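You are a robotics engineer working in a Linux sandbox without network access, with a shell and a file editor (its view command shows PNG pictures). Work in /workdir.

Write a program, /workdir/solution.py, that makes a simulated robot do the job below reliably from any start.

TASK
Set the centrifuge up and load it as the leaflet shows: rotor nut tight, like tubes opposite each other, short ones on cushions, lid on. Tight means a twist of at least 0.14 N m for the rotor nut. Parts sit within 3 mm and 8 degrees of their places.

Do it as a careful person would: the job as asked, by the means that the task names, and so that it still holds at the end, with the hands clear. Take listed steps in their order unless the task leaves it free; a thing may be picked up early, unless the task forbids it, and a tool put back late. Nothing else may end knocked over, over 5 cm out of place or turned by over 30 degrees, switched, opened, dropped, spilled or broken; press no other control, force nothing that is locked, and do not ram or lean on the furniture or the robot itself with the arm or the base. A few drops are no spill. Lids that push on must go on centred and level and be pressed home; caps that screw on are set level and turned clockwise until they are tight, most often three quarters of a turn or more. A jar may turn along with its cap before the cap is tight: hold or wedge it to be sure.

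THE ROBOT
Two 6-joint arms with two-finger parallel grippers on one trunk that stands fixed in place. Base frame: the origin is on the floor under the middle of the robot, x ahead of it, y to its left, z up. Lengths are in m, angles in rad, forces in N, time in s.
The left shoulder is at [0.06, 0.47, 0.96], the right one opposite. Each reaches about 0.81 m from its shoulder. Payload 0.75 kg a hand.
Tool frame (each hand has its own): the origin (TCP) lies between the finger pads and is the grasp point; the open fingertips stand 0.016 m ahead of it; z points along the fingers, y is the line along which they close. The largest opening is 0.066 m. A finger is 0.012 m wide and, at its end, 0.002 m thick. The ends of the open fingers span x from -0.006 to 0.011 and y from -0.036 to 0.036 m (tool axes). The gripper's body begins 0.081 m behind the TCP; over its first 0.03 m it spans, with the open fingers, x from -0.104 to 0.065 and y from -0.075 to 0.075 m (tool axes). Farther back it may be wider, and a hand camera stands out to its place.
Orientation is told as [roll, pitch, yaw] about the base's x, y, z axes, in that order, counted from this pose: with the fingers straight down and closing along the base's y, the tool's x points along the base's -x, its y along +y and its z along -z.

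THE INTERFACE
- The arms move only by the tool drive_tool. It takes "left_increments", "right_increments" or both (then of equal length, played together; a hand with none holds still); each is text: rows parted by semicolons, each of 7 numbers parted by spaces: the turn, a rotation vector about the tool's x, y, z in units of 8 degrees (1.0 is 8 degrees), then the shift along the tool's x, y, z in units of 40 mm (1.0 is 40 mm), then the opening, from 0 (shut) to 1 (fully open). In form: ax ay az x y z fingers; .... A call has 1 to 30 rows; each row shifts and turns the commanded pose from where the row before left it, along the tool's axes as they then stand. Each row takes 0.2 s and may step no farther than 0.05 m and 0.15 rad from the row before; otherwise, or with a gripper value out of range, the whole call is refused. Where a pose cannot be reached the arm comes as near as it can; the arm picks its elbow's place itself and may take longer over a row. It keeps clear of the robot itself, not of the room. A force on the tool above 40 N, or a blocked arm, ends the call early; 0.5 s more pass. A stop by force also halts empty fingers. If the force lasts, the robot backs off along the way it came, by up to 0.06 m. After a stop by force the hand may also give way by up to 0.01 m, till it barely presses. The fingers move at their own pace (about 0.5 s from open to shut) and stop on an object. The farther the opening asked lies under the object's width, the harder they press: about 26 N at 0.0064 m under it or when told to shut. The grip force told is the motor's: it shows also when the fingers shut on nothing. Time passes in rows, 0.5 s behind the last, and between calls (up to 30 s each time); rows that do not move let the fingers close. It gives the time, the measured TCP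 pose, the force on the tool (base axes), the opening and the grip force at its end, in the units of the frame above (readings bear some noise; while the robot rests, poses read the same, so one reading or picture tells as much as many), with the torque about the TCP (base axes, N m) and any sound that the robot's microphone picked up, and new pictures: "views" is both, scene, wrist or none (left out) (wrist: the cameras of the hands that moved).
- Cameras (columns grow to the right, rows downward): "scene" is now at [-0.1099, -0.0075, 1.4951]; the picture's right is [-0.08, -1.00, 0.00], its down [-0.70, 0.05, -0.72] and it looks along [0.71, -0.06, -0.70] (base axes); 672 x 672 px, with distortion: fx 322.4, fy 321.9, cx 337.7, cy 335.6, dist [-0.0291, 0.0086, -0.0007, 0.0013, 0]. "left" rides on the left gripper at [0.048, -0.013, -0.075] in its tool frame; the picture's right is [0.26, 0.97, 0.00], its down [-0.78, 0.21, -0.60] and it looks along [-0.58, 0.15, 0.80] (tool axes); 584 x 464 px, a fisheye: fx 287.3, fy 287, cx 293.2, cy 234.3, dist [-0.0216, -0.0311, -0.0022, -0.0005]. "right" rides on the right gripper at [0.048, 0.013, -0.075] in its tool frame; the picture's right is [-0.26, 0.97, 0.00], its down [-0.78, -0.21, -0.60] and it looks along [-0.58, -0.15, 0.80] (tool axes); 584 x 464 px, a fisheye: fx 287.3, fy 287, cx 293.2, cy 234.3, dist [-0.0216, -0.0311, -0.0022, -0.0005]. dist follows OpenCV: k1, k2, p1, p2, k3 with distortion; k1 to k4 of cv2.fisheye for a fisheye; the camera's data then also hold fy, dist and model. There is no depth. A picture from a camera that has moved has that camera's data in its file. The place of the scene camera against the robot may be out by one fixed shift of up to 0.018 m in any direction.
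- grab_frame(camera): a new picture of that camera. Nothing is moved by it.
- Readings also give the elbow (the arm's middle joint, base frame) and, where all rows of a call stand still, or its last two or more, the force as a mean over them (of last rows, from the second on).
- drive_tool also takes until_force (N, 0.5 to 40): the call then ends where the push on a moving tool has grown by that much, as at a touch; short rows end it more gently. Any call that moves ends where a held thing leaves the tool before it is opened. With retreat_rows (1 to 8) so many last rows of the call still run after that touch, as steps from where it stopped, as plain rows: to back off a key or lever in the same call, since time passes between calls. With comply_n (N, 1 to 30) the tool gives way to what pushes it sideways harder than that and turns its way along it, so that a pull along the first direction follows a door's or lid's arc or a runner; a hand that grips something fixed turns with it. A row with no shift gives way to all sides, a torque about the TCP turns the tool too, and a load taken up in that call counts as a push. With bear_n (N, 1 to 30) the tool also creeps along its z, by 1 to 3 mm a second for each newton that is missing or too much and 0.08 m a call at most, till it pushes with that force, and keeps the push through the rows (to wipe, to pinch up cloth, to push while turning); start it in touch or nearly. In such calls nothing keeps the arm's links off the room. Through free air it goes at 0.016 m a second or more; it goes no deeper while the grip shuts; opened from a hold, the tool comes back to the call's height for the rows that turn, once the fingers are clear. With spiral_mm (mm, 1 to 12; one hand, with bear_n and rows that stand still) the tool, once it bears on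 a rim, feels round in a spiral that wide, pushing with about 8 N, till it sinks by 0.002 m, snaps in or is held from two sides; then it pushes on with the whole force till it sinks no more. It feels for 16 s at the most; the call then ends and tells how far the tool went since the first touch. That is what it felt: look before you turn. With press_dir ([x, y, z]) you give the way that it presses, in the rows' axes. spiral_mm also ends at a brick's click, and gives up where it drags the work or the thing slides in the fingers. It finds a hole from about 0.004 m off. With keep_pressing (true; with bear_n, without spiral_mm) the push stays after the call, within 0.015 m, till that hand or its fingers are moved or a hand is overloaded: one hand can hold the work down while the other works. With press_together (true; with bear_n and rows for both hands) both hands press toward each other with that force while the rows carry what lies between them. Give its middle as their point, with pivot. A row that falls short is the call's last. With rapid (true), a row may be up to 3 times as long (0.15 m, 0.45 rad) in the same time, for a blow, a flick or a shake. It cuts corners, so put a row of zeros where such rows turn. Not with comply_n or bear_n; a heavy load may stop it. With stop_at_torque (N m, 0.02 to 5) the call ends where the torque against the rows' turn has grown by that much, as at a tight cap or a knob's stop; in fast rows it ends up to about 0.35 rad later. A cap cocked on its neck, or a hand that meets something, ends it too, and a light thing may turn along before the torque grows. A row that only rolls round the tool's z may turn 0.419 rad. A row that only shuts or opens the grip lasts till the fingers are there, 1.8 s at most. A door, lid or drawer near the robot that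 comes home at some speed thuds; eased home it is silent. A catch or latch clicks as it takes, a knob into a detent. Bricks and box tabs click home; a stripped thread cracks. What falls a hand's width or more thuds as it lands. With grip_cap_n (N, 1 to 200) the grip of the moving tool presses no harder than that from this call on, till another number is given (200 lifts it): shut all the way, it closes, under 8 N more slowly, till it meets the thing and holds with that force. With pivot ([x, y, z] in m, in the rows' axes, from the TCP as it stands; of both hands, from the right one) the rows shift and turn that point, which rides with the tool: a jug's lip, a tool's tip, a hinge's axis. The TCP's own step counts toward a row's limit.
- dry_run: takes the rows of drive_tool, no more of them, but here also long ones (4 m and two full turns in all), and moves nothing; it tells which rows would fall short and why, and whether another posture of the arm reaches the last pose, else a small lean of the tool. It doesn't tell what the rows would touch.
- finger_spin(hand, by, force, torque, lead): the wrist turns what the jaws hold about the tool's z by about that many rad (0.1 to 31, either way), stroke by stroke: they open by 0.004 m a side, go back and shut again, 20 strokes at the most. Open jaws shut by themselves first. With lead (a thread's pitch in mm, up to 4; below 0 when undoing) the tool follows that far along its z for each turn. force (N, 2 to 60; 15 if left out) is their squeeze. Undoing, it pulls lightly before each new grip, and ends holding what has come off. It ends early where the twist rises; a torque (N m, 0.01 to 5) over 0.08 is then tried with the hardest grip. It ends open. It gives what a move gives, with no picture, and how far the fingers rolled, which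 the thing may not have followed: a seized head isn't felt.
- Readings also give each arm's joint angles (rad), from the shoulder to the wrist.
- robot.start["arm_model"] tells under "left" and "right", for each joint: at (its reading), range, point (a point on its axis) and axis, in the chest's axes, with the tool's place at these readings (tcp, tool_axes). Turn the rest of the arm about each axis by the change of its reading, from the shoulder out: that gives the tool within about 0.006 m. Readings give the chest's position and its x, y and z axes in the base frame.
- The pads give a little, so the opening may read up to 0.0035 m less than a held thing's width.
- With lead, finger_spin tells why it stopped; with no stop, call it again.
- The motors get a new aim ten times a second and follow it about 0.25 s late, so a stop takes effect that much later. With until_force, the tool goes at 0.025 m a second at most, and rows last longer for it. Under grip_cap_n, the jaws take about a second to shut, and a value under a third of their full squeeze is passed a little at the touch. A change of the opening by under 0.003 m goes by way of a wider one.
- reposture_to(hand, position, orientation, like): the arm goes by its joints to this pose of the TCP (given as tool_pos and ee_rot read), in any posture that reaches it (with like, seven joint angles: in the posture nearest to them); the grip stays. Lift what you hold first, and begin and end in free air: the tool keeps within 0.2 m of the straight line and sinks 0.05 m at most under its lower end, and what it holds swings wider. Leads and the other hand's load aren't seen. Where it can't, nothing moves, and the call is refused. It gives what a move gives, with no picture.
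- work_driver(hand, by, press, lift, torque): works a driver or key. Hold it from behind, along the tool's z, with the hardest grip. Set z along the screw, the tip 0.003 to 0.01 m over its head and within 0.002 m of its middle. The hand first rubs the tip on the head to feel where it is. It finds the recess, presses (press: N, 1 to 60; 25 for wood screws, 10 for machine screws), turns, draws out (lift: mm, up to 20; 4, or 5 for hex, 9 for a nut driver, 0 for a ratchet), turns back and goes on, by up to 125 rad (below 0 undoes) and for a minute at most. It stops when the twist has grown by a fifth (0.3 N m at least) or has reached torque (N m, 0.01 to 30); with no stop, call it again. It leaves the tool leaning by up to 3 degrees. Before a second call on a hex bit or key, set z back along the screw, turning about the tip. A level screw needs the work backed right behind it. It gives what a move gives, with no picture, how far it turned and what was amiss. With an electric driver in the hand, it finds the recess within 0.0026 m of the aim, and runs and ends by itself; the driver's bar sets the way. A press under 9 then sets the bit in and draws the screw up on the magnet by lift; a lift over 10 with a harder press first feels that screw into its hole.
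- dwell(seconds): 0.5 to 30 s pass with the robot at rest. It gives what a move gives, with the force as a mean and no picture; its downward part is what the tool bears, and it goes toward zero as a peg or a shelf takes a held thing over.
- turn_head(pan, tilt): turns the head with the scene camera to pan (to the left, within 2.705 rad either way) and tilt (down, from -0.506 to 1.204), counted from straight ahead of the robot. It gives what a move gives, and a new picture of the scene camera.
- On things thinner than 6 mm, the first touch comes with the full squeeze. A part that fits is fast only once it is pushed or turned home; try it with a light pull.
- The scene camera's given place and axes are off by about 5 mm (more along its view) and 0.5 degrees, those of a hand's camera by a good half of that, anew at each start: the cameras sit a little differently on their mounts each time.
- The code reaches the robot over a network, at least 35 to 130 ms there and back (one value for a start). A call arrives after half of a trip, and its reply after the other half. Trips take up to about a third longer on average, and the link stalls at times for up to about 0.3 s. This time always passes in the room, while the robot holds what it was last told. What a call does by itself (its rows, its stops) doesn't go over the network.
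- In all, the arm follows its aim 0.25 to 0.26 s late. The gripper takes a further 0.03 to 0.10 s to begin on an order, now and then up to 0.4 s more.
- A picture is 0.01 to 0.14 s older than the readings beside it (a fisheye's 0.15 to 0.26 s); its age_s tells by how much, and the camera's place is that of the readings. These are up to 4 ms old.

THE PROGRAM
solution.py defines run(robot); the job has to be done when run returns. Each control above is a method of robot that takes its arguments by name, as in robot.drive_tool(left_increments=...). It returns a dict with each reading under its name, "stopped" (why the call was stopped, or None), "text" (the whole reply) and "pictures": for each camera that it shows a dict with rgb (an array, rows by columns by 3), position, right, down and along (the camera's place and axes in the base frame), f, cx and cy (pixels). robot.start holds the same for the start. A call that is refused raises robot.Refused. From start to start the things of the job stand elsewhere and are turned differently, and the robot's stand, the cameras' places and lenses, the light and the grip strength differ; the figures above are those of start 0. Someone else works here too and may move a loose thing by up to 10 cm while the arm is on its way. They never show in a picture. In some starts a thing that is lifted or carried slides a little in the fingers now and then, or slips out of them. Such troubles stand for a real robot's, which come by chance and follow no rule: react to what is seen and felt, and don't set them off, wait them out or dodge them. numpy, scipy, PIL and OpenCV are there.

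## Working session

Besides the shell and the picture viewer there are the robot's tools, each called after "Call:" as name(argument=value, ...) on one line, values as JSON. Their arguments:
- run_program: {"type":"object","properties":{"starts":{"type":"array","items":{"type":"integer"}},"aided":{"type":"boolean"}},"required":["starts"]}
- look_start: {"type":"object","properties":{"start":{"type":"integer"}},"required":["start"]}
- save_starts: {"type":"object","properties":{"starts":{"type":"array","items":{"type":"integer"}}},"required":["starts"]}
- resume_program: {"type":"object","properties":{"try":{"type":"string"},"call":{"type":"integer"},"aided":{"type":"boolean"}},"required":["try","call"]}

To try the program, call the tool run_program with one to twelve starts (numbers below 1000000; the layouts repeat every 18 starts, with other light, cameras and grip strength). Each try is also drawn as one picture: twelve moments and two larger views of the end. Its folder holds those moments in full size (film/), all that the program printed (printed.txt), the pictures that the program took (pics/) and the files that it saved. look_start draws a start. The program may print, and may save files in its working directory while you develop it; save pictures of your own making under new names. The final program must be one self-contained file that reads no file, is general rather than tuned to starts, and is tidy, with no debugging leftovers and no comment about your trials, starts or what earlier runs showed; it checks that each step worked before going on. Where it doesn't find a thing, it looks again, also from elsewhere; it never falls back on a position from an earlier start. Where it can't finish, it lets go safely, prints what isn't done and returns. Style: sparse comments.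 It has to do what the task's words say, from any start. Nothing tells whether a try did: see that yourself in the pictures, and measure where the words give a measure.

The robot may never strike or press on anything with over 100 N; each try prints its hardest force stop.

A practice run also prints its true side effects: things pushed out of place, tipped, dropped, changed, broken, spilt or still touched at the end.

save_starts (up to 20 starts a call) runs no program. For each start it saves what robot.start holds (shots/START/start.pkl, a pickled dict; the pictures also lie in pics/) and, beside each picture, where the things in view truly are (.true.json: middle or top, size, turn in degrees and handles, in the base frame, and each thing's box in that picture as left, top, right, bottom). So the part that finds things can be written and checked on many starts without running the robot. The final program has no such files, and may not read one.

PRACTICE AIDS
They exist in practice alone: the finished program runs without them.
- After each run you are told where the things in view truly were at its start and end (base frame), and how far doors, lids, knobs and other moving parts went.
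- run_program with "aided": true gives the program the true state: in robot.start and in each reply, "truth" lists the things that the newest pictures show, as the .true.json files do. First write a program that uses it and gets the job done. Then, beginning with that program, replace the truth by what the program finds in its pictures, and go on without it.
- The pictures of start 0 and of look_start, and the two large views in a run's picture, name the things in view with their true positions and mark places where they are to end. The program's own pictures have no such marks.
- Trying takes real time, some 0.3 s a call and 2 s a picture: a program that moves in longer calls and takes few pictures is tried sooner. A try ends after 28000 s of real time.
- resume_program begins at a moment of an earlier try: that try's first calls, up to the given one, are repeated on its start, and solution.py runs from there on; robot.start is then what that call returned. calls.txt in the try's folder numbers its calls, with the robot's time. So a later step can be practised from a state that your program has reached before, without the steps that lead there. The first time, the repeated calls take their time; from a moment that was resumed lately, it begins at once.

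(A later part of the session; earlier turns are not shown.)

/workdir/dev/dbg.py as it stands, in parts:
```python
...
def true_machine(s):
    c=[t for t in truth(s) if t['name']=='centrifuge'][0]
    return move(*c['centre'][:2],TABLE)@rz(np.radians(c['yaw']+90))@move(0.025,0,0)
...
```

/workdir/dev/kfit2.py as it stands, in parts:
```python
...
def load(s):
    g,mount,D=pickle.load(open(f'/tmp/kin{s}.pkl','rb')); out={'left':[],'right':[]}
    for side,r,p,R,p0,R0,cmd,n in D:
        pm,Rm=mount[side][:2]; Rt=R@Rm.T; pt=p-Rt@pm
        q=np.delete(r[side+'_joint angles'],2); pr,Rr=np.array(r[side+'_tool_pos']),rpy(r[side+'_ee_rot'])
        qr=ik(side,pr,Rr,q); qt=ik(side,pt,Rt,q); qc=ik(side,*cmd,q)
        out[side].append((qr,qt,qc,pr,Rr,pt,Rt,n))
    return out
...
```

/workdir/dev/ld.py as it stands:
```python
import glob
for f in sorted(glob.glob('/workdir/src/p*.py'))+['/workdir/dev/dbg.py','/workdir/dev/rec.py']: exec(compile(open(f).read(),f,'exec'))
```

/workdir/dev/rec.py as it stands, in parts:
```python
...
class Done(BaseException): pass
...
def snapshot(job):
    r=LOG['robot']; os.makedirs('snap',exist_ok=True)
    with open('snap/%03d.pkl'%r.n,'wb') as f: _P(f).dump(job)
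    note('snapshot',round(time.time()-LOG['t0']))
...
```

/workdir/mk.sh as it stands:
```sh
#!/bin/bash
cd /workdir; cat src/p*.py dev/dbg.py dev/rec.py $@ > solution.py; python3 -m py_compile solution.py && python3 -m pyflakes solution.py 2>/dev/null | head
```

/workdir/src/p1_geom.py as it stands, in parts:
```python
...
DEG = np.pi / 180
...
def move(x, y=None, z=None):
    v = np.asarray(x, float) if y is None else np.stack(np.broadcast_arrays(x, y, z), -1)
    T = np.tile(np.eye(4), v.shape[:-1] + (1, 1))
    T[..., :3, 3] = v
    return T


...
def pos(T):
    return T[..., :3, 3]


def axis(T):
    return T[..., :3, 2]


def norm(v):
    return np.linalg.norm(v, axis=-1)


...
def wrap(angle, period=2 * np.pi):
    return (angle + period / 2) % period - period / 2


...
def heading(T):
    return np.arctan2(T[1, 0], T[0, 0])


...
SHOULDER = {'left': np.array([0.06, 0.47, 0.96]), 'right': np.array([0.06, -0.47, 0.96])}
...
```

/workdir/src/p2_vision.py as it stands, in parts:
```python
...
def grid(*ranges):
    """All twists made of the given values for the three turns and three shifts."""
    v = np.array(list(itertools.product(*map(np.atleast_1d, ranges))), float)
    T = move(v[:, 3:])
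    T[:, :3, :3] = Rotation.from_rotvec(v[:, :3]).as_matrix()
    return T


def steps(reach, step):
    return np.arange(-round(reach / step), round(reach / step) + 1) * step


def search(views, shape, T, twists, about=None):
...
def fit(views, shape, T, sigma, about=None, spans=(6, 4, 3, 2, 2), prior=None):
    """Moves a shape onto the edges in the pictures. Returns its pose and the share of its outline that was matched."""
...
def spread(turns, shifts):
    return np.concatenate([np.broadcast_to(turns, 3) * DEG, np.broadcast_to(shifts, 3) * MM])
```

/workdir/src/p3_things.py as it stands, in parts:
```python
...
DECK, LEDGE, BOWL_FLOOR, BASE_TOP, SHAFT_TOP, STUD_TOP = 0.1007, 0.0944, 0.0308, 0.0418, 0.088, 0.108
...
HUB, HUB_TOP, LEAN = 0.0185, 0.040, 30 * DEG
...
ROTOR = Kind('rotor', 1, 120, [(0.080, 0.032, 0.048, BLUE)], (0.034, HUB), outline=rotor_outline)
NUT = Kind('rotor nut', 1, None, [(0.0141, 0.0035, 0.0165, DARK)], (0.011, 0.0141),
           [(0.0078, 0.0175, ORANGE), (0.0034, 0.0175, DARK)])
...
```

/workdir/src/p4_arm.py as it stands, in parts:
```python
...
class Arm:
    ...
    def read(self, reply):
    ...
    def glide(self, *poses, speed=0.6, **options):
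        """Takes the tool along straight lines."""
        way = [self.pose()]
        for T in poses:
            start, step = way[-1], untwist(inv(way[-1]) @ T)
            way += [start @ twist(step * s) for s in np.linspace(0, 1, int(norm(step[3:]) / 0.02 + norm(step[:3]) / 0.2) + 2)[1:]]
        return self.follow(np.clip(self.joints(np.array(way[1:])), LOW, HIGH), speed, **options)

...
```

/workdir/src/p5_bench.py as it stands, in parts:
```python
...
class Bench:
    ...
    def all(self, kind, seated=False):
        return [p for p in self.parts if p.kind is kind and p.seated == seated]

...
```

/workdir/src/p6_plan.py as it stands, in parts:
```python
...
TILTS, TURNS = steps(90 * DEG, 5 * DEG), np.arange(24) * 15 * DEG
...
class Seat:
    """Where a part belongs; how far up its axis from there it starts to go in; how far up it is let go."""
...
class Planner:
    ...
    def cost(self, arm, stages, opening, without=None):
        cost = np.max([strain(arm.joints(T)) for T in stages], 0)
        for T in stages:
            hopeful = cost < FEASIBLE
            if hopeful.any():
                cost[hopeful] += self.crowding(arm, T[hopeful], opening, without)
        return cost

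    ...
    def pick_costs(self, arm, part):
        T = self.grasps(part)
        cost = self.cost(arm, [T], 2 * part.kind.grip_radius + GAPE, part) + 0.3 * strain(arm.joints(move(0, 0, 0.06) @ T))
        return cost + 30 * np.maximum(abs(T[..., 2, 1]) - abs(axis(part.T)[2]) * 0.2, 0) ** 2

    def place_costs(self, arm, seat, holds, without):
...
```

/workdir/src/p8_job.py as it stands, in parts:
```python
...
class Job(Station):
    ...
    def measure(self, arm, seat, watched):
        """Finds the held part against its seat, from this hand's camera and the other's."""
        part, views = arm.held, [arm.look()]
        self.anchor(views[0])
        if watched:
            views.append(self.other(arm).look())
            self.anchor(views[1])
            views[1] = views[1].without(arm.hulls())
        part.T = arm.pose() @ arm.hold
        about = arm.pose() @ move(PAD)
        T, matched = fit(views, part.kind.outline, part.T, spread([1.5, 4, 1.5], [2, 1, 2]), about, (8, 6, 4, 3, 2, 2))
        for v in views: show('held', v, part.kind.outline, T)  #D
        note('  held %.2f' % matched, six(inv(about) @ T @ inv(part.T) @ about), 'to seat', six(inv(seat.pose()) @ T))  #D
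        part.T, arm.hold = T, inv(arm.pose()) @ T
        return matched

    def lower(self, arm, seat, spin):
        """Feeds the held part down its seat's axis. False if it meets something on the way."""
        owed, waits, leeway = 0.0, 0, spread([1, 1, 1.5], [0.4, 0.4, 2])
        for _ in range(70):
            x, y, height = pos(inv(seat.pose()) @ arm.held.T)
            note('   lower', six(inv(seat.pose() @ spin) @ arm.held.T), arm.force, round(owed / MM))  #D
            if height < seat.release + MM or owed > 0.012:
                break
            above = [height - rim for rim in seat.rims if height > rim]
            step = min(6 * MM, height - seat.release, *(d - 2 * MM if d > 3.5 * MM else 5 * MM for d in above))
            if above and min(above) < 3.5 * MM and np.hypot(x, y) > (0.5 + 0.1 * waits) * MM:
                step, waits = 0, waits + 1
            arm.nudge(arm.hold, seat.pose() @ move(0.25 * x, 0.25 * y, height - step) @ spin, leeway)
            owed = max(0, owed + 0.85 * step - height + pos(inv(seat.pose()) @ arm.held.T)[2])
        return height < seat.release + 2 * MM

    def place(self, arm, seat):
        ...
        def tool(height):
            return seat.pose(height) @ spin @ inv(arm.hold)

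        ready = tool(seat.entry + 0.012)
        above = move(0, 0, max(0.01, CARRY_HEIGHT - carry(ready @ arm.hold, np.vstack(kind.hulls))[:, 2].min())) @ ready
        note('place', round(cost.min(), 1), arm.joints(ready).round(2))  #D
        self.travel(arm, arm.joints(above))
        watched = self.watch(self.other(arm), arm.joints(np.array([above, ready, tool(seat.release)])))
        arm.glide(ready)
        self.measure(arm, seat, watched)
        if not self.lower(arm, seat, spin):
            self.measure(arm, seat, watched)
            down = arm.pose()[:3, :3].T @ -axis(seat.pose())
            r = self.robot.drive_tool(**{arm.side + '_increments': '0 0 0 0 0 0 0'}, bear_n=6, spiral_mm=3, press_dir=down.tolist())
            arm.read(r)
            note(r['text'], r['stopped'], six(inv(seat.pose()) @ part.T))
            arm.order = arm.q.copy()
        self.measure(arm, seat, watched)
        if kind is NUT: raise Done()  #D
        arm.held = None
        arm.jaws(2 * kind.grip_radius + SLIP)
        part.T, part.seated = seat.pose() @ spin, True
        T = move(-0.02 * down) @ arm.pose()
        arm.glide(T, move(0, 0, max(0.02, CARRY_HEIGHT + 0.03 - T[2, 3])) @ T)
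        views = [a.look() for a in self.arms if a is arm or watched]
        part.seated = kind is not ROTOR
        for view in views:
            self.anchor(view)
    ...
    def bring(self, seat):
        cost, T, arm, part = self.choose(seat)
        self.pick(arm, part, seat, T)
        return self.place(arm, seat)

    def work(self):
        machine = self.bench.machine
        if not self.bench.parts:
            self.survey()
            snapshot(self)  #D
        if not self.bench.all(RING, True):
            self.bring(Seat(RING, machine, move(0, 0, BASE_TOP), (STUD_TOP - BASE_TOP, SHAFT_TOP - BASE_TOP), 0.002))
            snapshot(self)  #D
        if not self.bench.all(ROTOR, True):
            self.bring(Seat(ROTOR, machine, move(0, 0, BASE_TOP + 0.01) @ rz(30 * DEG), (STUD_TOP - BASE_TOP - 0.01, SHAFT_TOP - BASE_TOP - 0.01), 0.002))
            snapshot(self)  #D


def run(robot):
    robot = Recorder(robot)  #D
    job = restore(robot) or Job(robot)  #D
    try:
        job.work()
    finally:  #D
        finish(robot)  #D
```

```bash
cd /workdir; cat > dev/t3.py <<'E'
exec(open('/workdir/dev/ld.py').read())
for s in range(18):
    M=true_machine(s); nut=[t for t in json.load(open(f'/workdir/shots/{s}/pics/000_scene.true.json'))['things'] if 'nut' in t['name']]
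    print(s,pos(M)[:2].round(3),round(heading(M)/DEG),[round(norm((pos(M)-SHOULDER[k])[:2]),3) for k in SHOULDER], nut[0]['centre'] if nut else '')
print(json.load(open(f'/workdir/shots/7/pics/000_scene.true.json'))['things'][:3])
E
python3 dev/t3.py; ls v | head -50
```

```text
0 [ 0.44 -0.04] 175 [np.float64(0.638), np.float64(0.577)] 
1 [ 0.45 -0.14] 3 [np.float64(0.72), np.float64(0.514)] 
2 [0.46 0.06] -4 [np.float64(0.576), np.float64(0.66)] 
3 [ 0.46 -0.13] 0 [np.float64(0.721), np.float64(0.525)] 
4 [0.44 0.07] 3 [np.float64(0.551), np.float64(0.661)] 
5 [ 0.45 -0.05] 3 [np.float64(0.645), np.float64(0.575)] 
6 [0.43 0.07] 1 [np.float64(0.547), np.float64(0.655)] 
7 [0.44 0.01] -2 [np.float64(0.598), np.float64(0.614)] 
8 [ 0.45 -0.01] 3 [np.float64(0.62), np.float64(0.599)] 
9 [ 0.43 -0.14] 3 [np.float64(0.715), np.float64(0.495)] 
10 [ 0.44 -0.05] 1 [np.float64(0.645), np.float64(0.569)] 
11 [0.47 0.06] 0 [np.float64(0.586), np.float64(0.67)] 
12 [ 0.45 -0.05] 1 [np.float64(0.648), np.float64(0.569)] 
13 [ 0.47 -0.05] -1 [np.float64(0.661), np.float64(0.582)] 
14 [ 0.45 -0.03] 5 [np.float64(0.634), np.float64(0.585)] 
15 [ 0.46 -0.03] 0 [np.float64(0.636), np.float64(0.598)] 
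16 [ 0.44 -0.03] 0 [np.float64(0.625), np.float64(0.585)] 
17 [0.44 0.07] -6 [np.float64(0.551), np.float64(0.663)] 
[{'name': 'centrifuge', 'centre': [0.418, 0.011, 0.794], 'size': [0.24, 0.29, 0.108], 'yaw': -92.0, 'tilt': 0, 'foot_top_z': [0.74, 0.848], 'box': [288, 267, 374, 357]}, {'name': 'damper ring', 'centre': [0.258, 0.35, 0.745], 'size': [0.036, 0.036, 0.01], 'yaw': 110.0, 'tilt': 0, 'foot_top_z': [0.74, 0.75], 'box': [214, 355, 228, 367]}, {'name': 'rotor', 'centre': [0.44, 0.335, 0.767], 'size': [0.152, 0.171, 0.046], 'yaw': -90.0, 'tilt': 0, 'foot_top_z': [0.744, 0.79], 'box': [209, 287, 260, 329]}]
a.png
b.png
m0.png
m1.png
```

```bash
cd /workdir; python3 - <<'E'
s=open('src/p6_plan.py').read()
s=s.replace('''        return cost + 30 * np.maximum(abs(T[..., 2, 1]) - abs(axis(part.T)[2]) * 0.2, 0) ** 2
''','''        if part.kind is ROTOR:
            cost[:, abs(wrap(TURNS + 90 * DEG, 60 * DEG)) > DEG] = np.inf
        return cost + 30 * np.maximum(abs(T[..., 2, 1]) - abs(axis(part.T)[2]) * 0.2, 0) ** 2
''')
open('src/p6_plan.py','w').write(s)
s=open('src/p8_job.py').read()
s=s.replace('''        T, matched = fit(views, part.kind.outline, part.T, spread([1.5, 4, 1.5], [2, 1, 2]), about, (8, 6, 4, 3, 2, 2))
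''','''        T = search(views, part.kind.outline, part.T, grid(0, 0, steps(0.3, 0.03), 0, 0, 0)) if part.kind is ROTOR else part.T
        T, matched = fit(views, part.kind.outline, T, spread([1.5, 4, 1.5], [2, 1, 2]), about, (8, 6, 4, 3, 2, 2))
''')
s=s.replace("spread([1, 1, 1.5], [0.4, 0.4, 2])","spread([0.6, 0.6, 1], [0.4, 0.4, 2])")
s=s.replace('''        if not self.lower(arm, seat, spin):
''','''        arm.glide(tool(seat.entry + 0.008))
        if not self.lower(arm, seat, spin) and kind is not NUT:
''')
s=s.replace("        if kind is NUT: raise Done()  #D\n","        if kind is NUT: snapshot(self); raise Done()  #D\n")
s=s.replace('''            snapshot(self)  #D


def run''','''            snapshot(self)  #D
        rotor = self.bench.all(ROTOR, True)[0]
        self.bring(Seat(NUT, rotor, move(0, 0, HUB_TOP), (STUD_TOP - BASE_TOP - 0.01 - HUB_TOP,), 0.0))


def run''')
s=s.replace('''        job.work()
''','''        job.work()
    except Done: pass  #D
''')
open('src/p8_job.py','w').write(s)
E
./mk.sh; cat > lg.sh <<'E'
#!/bin/bash
d=${1:-$(ls -d /workdir/runs/[0-9]* | tail -1 | xargs basename)}; grep -v '^\(left\|right\|chest\|head\)' /workdir/runs/$d/log.txt | cut -c1-${W:-200}
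E
chmod +x lg.sh
```

```text
(no output)
```

Call:
resume_program(try="010_start7", call=58, aided=true)

```text
start 7: the program crashed; ended at 197 s after 37 calls; force stops 0; side effects: none; picture: runs/016_start7/film.png
truly, at the start (base frame, m): centrifuge middle [0.418, 0.011, 0.794], turned -92.0 degrees; damper ring middle [0.258, 0.35, 0.745], turned 110.0 degrees; rotor middle [0.44, 0.335, 0.767], turned -90.0 degrees; tube sleeve middle [0.338, 0.477, 0.773], turned -174.0 degrees; yellow-capped tube middle [0.563, -0.205, 0.785], turned -90.0 degrees; tube sleeve middle [0.672, 0.315, 0.773], turned 0.0 degrees; purple-capped tube middle [0.563, -0.325, 0.785], turned -90.0 degrees; tube sleeve middle [0.616, 0.045, 0.773], turned -65.0 degrees; tube cushion middle [0.633, 0.296, 0.75], turned -47.0 degrees; short green-capped tube middle [0.657, -0.074, 0.771], turned -44.0 degrees; tube sleeve middle [0.604, 0.416, 0.773], turned 31.0 degrees; yellow-capped tube middle [0.563, -0.285, 0.785], turned -90.0 degrees; tube sleeve middle [0.417, 0.215, 0.777], turned -115.0 degrees; purple-capped tube middle [0.563, -0.245, 0.785], turned -90.0 degrees; tube sleeve middle [0.563, 0.205, 0.777], turned -90.0 degrees; tube cushion middle [0.647, 0.378, 0.75], turned 141.0 degrees
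truly, at the end (base frame, m): centrifuge middle [0.418, 0.011, 0.794], turned -92.0 degrees; damper ring middle [0.443, 0.01, 0.787], turned -133.0 degrees; rotor middle [0.44, 0.335, 0.767], turned -90.0 degrees; tube sleeve middle [0.338, 0.477, 0.773], turned -174.0 degrees; yellow-capped tube middle [0.563, -0.205, 0.785], turned -90.0 degrees; tube sleeve middle [0.672, 0.315, 0.773], turned 0.0 degrees; tube sleeve middle [0.616, 0.045, 0.773], turned -65.0 degrees; short green-capped tube middle [0.657, -0.074, 0.771], turned -44.0 degrees; tube sleeve middle [0.604, 0.416, 0.773], turned 31.0 degrees; yellow-capped tube middle [0.563, -0.285, 0.785], turned -90.0 degrees; tube sleeve middle [0.417, 0.215, 0.777], turned -115.0 degrees; purple-capped tube middle [0.563, -0.245, 0.785], turned -90.0 degrees; short green-capped tube middle [0.667, -0.285, 0.771], turned -65.0 degrees; centrifuge lid middle [0.415, -0.265, 0.774], turned -90.0 degrees; sample tray middle [0.435, -0.265, 0.754], turned -90.0 degrees; rotor parts tray middle [0.435, 0.305, 0.754], turned -90.0 degrees
Traceback (most recent call last):
  File "solution.py", line 1356, in run
    job.work()
    ~~~~~~~~^^
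  File "solution.py", line 1343, in work
    self.bring(Seat(RING, machine, move(0, 0, BASE_TOP), (STUD_TOP - BASE_TOP, SHAFT_TOP - BASE_TOP), 0.002))
    ~~~~~~~~~~^^^^^^^^^^^^^^^^^^^^^^^^^^^^^^^^^^^^^^^^^^^^^^^^^^^^^^^^^^^^^^^^^^^^^^^^^^^^^^^^^^^^^^^^^^^^^^^
  File "solution.py", line 1335, in bring
    return self.place(arm, seat)
           ~~~~~~~~~~^^^^^^^^^^^
  File "solution.py", line 1319, in place
    T = move(-0.02 * down) @ arm.pose()
                     ^^^^
UnboundLocalError: cannot access local variable 'down' where it is not associated with a value
```

```bash
cd /workdir; ./lg.sh | grep -v "anchor\|settle"
```

```text
 60 options [(np.float64(1.0), 'l'), (np.float64(inf), 'r')]
 62 pick damper ring left 0.9 far 0.99 [ -0.9  -1.    0.2 254.5 350.6 741.9] grip [ 22.8 173.5   1.    3.2  -0.   17.5] [ 0.5  -0.17  2.35  0.04  1.03  0.2 ]
 64   near 0.92 [ 0.4  0.6 -0.8] [  0.   -1.2   1.1 254.9 351.2 741.1]
 68   shut 34.7 [ 23.7 173.   -0.    2.9   0.   18. ]
 69 place 0.8 [0.86 0.93 0.7  0.04 1.42 2.62]
 74   held 0.81 [-0.2  2.  -0.  -0.   0.2  0.2] to seat [ -1.2   1.7 120.   -1.6   0.5  76.5]
 75    lower [-0.1  0.1  0.   0.6  0.2 73.8] [-6.8  7.8 -0.9] 0
 76    lower [-0.  -0.2 -0.  -0.7 -0.  69.5] [-6.6  7.8 -0.4] 0
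 77    lower [-0.  -0.3 -0.1 -0.7  0.1 69.4] [-4.6  4.5 -0.6] 0
 78    lower [ 0.1 -0.6 -0.1  0.4  0.2 68.4] [-6.9  8.7 -0.6] 0
 79    lower [ 0.1 -0.6 -0.   0.2  0.2 66.3] [-2.9  3.2  0.5] 2
 80    lower [ 0.  -0.4 -0.  -1.1 -0.1 64.1] [-0.5  1.3  0.4] 4
 81    lower [ 0.2 -1.2 -0.   0.6  0.5 56.4] [-7.2  8.2 -0.9] 2
 82    lower [ 0.2 -1.1 -0.  -0.2  0.2 54.2] [-0.6  2.3  0.3] 4
 83    lower [ 0.2 -1.1 -0.  -0.6  0.  50.4] [ 0.9 -1.2  1.7] 6
 84    lower [ 0.2 -1.2 -0.  -0.1 -0.1 46.5] [ 2.5 -2.9  2.4] 4
 85    lower [ 0.1 -1.1 -0.  -0.6 -0.1 43.5] [ 2.5 -1.3  2.4] 5
 86    lower [ 0.1 -1.   0.  -0.2 -0.3 36.4] [ 5.5 -5.   2.5] 3
 87    lower [ 0.  -1.   0.1 -0.4 -0.4 33.9] [ 2.2 -1.8  1.9] 6
 88    lower [ 0.  -1.   0.1 -0.4 -0.4 28. ] [ 3.4 -4.4  2.9] 5
 89    lower [-0.1 -0.7 -0.1 -0.3 -0.2 19.2] [ 6.9 -7.   3.9] 1
 90    lower [-0.2 -0.4 -0.  -0.4 -0.6 13.3] [ 8.7 -9.9  3.2] 0
 91    lower [-0.2 -0.3  0.1 -0.1 -0.4  8.9] [ 9.7 -9.5  3.5] 1
 92    lower [-0.4  0.1  0.  -0.3 -0.5  2.4] [  9.9 -11.3   3.6] 0
 94   held 0.59 [-0.4 -3.4 -0.  -0.1 -0.1  0.6] to seat [  2.9  -2.8 120.   -0.5   0.6   3.3]
 95 end: 95 calls 6 pics, 39 s, 36 s waiting
```

```bash
cd /workdir; sed -i "s/T = move(-0.02 \* down) @ arm.pose()/T = move(0.02 * axis(seat.pose())) @ arm.pose()/" src/p8_job.py; ./mk.sh
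```

```text
(no output)
```

Call:
resume_program(try="010_start7", call=58, aided=true)

```text
start 7: the program ran to its end; ended at 287 s after 106 calls; force stops 0; side effects: cf nut is still touched; picture: runs/017_start7/film.png
truly, at the start (base frame, m): centrifuge middle [0.418, 0.011, 0.794], turned -92.0 degrees; damper ring middle [0.258, 0.35, 0.745], turned 110.0 degrees; rotor middle [0.44, 0.335, 0.767], turned -90.0 degrees; tube sleeve middle [0.338, 0.477, 0.773], turned -174.0 degrees; yellow-capped tube middle [0.563, -0.205, 0.785], turned -90.0 degrees; tube sleeve middle [0.672, 0.315, 0.773], turned 0.0 degrees; purple-capped tube middle [0.563, -0.325, 0.785], turned -90.0 degrees; tube sleeve middle [0.616, 0.045, 0.773], turned -65.0 degrees; tube cushion middle [0.633, 0.296, 0.75], turned -47.0 degrees; short green-capped tube middle [0.657, -0.074, 0.771], turned -44.0 degrees; tube sleeve middle [0.604, 0.416, 0.773], turned 31.0 degrees; yellow-capped tube middle [0.563, -0.285, 0.785], turned -90.0 degrees; tube sleeve middle [0.417, 0.215, 0.777], turned -115.0 degrees; purple-capped tube middle [0.563, -0.245, 0.785], turned -90.0 degrees; tube sleeve middle [0.563, 0.205, 0.777], turned -90.0 degrees; tube cushion middle [0.647, 0.378, 0.75], turned 141.0 degrees
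truly, at the end (base frame, m): centrifuge middle [0.418, 0.011, 0.794], turned -92.0 degrees; rotor middle [0.443, 0.01, 0.815], turned 148.0 degrees; tube sleeve middle [0.338, 0.477, 0.773], turned -174.0 degrees; yellow-capped tube middle [0.563, -0.205, 0.785], turned -90.0 degrees; tube sleeve middle [0.672, 0.315, 0.773], turned 0.0 degrees; purple-capped tube middle [0.563, -0.325, 0.785], turned -90.0 degrees; tube sleeve middle [0.616, 0.045, 0.773], turned -65.0 degrees; short green-capped tube middle [0.657, -0.074, 0.771], turned -44.0 degrees; yellow-capped tube middle [0.563, -0.285, 0.785], turned -90.0 degrees; tube sleeve middle [0.417, 0.215, 0.777], turned -115.0 degrees; purple-capped tube middle [0.563, -0.245, 0.785], turned -90.0 degrees; tube sleeve middle [0.563, 0.205, 0.777], turned -90.0 degrees; short green-capped tube middle [0.667, -0.285, 0.771], turned -65.0 degrees; centrifuge lid middle [0.415, -0.265, 0.774], turned -90.0 degrees; rotor nut middle [0.443, 0.01, 0.847], turned -170.0 degrees; sample tray middle [0.435, -0.265, 0.754], turned -90.0 degrees
```

```bash
cd /workdir; ./lg.sh | grep -v "anchor\|settle" | sed -n '22,$p'
```

```text
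 90    lower [-0.5 -0.3  0.2 -0.3 -0.2 15.6] [ 5.4 -5.8  2.5] 5
 91    lower [-0.5  0.1  0.2 -0.3 -0.2  8.1] [ 9.4 -9.3  4.2] 3
 92    lower [-0.5  0.3  0.3 -0.3 -0.3  3.5] [ 9.8 -9.4  5.9] 3
 93    lower [-0.5  0.4  0.3 -0.3 -0.3  2.7] [  8.4 -10.4   4.2] 4
 95   held 0.64 [-0.3 -4.6 -0.   0.  -0.1  0.5] to seat [  3.3  -4.  120.3  -0.5   0.7   2.3]
 99   after 0.72 [  5.5  -2.4 119.9  -0.8   1.    0.9]
 99 snapshot 45
 99 options [(np.float64(0.5), 'l'), (np.float64(inf), 'r')]
101 pick rotor left 0.3 far 0.92 [ -0.1  -0.4 -29.7 436.9 336.  744.5] grip [ 122.  -122.   -10.7    9.6    0.    45. ] [ 0.47  0.22  1.81 -0.2   1.08  1.59]
103   near 0.86 [-0.   0.4  0.5] [ -0.    0.1 -29.4 436.8 336.4 744.9]
107   shut 34.6 [ 120.8 -122.1   -9.6    9.4    1.1   45.6]
108 place 0.3 [ 0.87  0.86  0.75  0.04  1.35 -0.26]
114   held 0.81 [-1.   0.1  0.2  0.2  0.2  0.1] to seat [ -0.9  -2.1 179.7  -0.1   3.4  55.5]
115    lower [-0.5 -0.1 -0.2 -0.1 -0.6 57.6] [ 2.2 -3.2 -3.9] 0
116    lower [-0.5 -0.1 -0.2 -0.2 -0.6 57.9] [ 2.9 -3.  -4.9] 0
117    lower [-0.  -0.1 -0.1 -0.4  1.4 61. ] [-1.6  1.5 -5.3] 3
118    lower [-0.  -0.1 -0.  -0.4  1.3 58.9] [ 6.5 -8.1 -2.9] 4
119    lower [-0.4 -0.2 -0.1  0.1 -0.3 62.1] [-2.8  2.9 -5.6] 7
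120    lower [-0.  -0.2 -0.  -0.4  1.3 62.6] [ 5.8 -6.5 -2.9] 11
121    lower [-0.2 -0.2  0.  -0.5  0.5 60.3] [ 7.  -7.5 -3.2] 12
123   held 0.58 [-0.9 -0.2 -0.  -0.1  0.   0.7] to seat [   0.7    0.1 -179.9    1.4   -0.1   60.4]
124 clock: 246.5
the left tool went since the first touch: [-0.0012, 0.0021, -0.0182]
stopped in row 1 (left hand): it sank and bears again, or is held from two sides; the commanded pose is now the measured one stopped in row 1 (left hand): it sank and bears again, or is held from two 
126   held 0.80 [ 1.4  5.1  0.5  0.3 -0.  -1.2] to seat [  1.3  -3.9 178.9   0.1   0.4  21.4]
130   after 0.82 [ -0.3   0.1 180.    0.3  -0.    0.5]
130 snapshot 98
130 options [(np.float64(0.7), 'l'), (np.float64(inf), 'r')]
132 pick rotor nut left 0.9 far 1.00 [  0.2  -0.1  -0.  616.4 224.8 741.4] grip [  21.6 -163.7   -2.8    6.5    0.    22.1] [ 0.47  0.71  1.02 -0.12  1.15  0.48]
135   near 0.90 [0.3 0.3 0. ] [  0.2  -0.3  -0.1 616.7 225.1 741.4]
141   shut 27.0 [  21.5 -163.6   -2.9    8.1    0.3   20.9]
142 place 0.1 [ 0.88  0.79  0.97 -0.02  1.11  0.04]
147   held 0.62 [ 0.3  0.  -0.1 -1.2  0.4  0.3] to seat [ 1.5 -1.8 89.6 -0.3  3.3 41.6]
148    lower [ 0.3 -2.  -0.3  3.6  0.3 40.3] [-4.4  6.4 -1.1] 0
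149    lower [ 0.2 -0.4 -0.2  0.7  0.1 34.7] [-4.7  7.3 -0.7] 0
150    lower [ 0.1  0.1  0.2  1.  -0.6 29.8] [-4.8  6.3 -0.8] 0
151    lower [ 0.   0.4  0.2  0.6 -0.6 26.5] [-3.1  5.2  0.3] 2
152    lower [-0.   0.9  0.1  0.1 -0.8 21.5] [-4.   4.7  0. ] 2
153    lower [ 0.3  1.2  0.2 -0.5  0.6 19. ] [-3.7  4.9  0.1] 2
154    lower [ 0.2  1.1  0.5 -0.1  0.6 18.8] [-5.7  8.2 -0.4] 2
155    lower [ 0.2  1.2  0.6  0.1  0.4 18.5] [-3.7  4.8 -0.3] 2
156    lower [ 0.2  0.7  0.4  1.9  0.2 18.7] [ 1.4 -2.2  1.2] 6
157    lower [ 0.2  0.8  0.2  1.6 -0.3 17.4] [ 0.8 -2.2  1.6] 5
158    lower [ 0.3  0.8  0.1  0.9  0.2 13.5] [ 4.1 -4.1  1.8] 1
159    lower [ 0.3  0.7  0.1  0.9  0.3 12.2] [ 3.2 -2.3  2.3] 5
160    lower [0.4 0.4 0.1 1.6 0.7 9.1] [ 4.8 -3.4 10.3] 7
161    lower [0.4 0.  0.1 1.7 0.9 9. ] [ 3.1 -2.  14.3] 12
162    lower [ 0.5 -0.5  0.1  1.8  0.9  9. ] [ 2.2 -1.6 15.7] 17
164   held 0.61 [ 0.2 -0.5 -0.  -0.  -0.1 -0.1] to seat [ 0.5 -0.  89.9  0.1  0.   6.8]
164 snapshot 134
164 end: 164 calls 24 pics, 134 s, 123 s waiting
```

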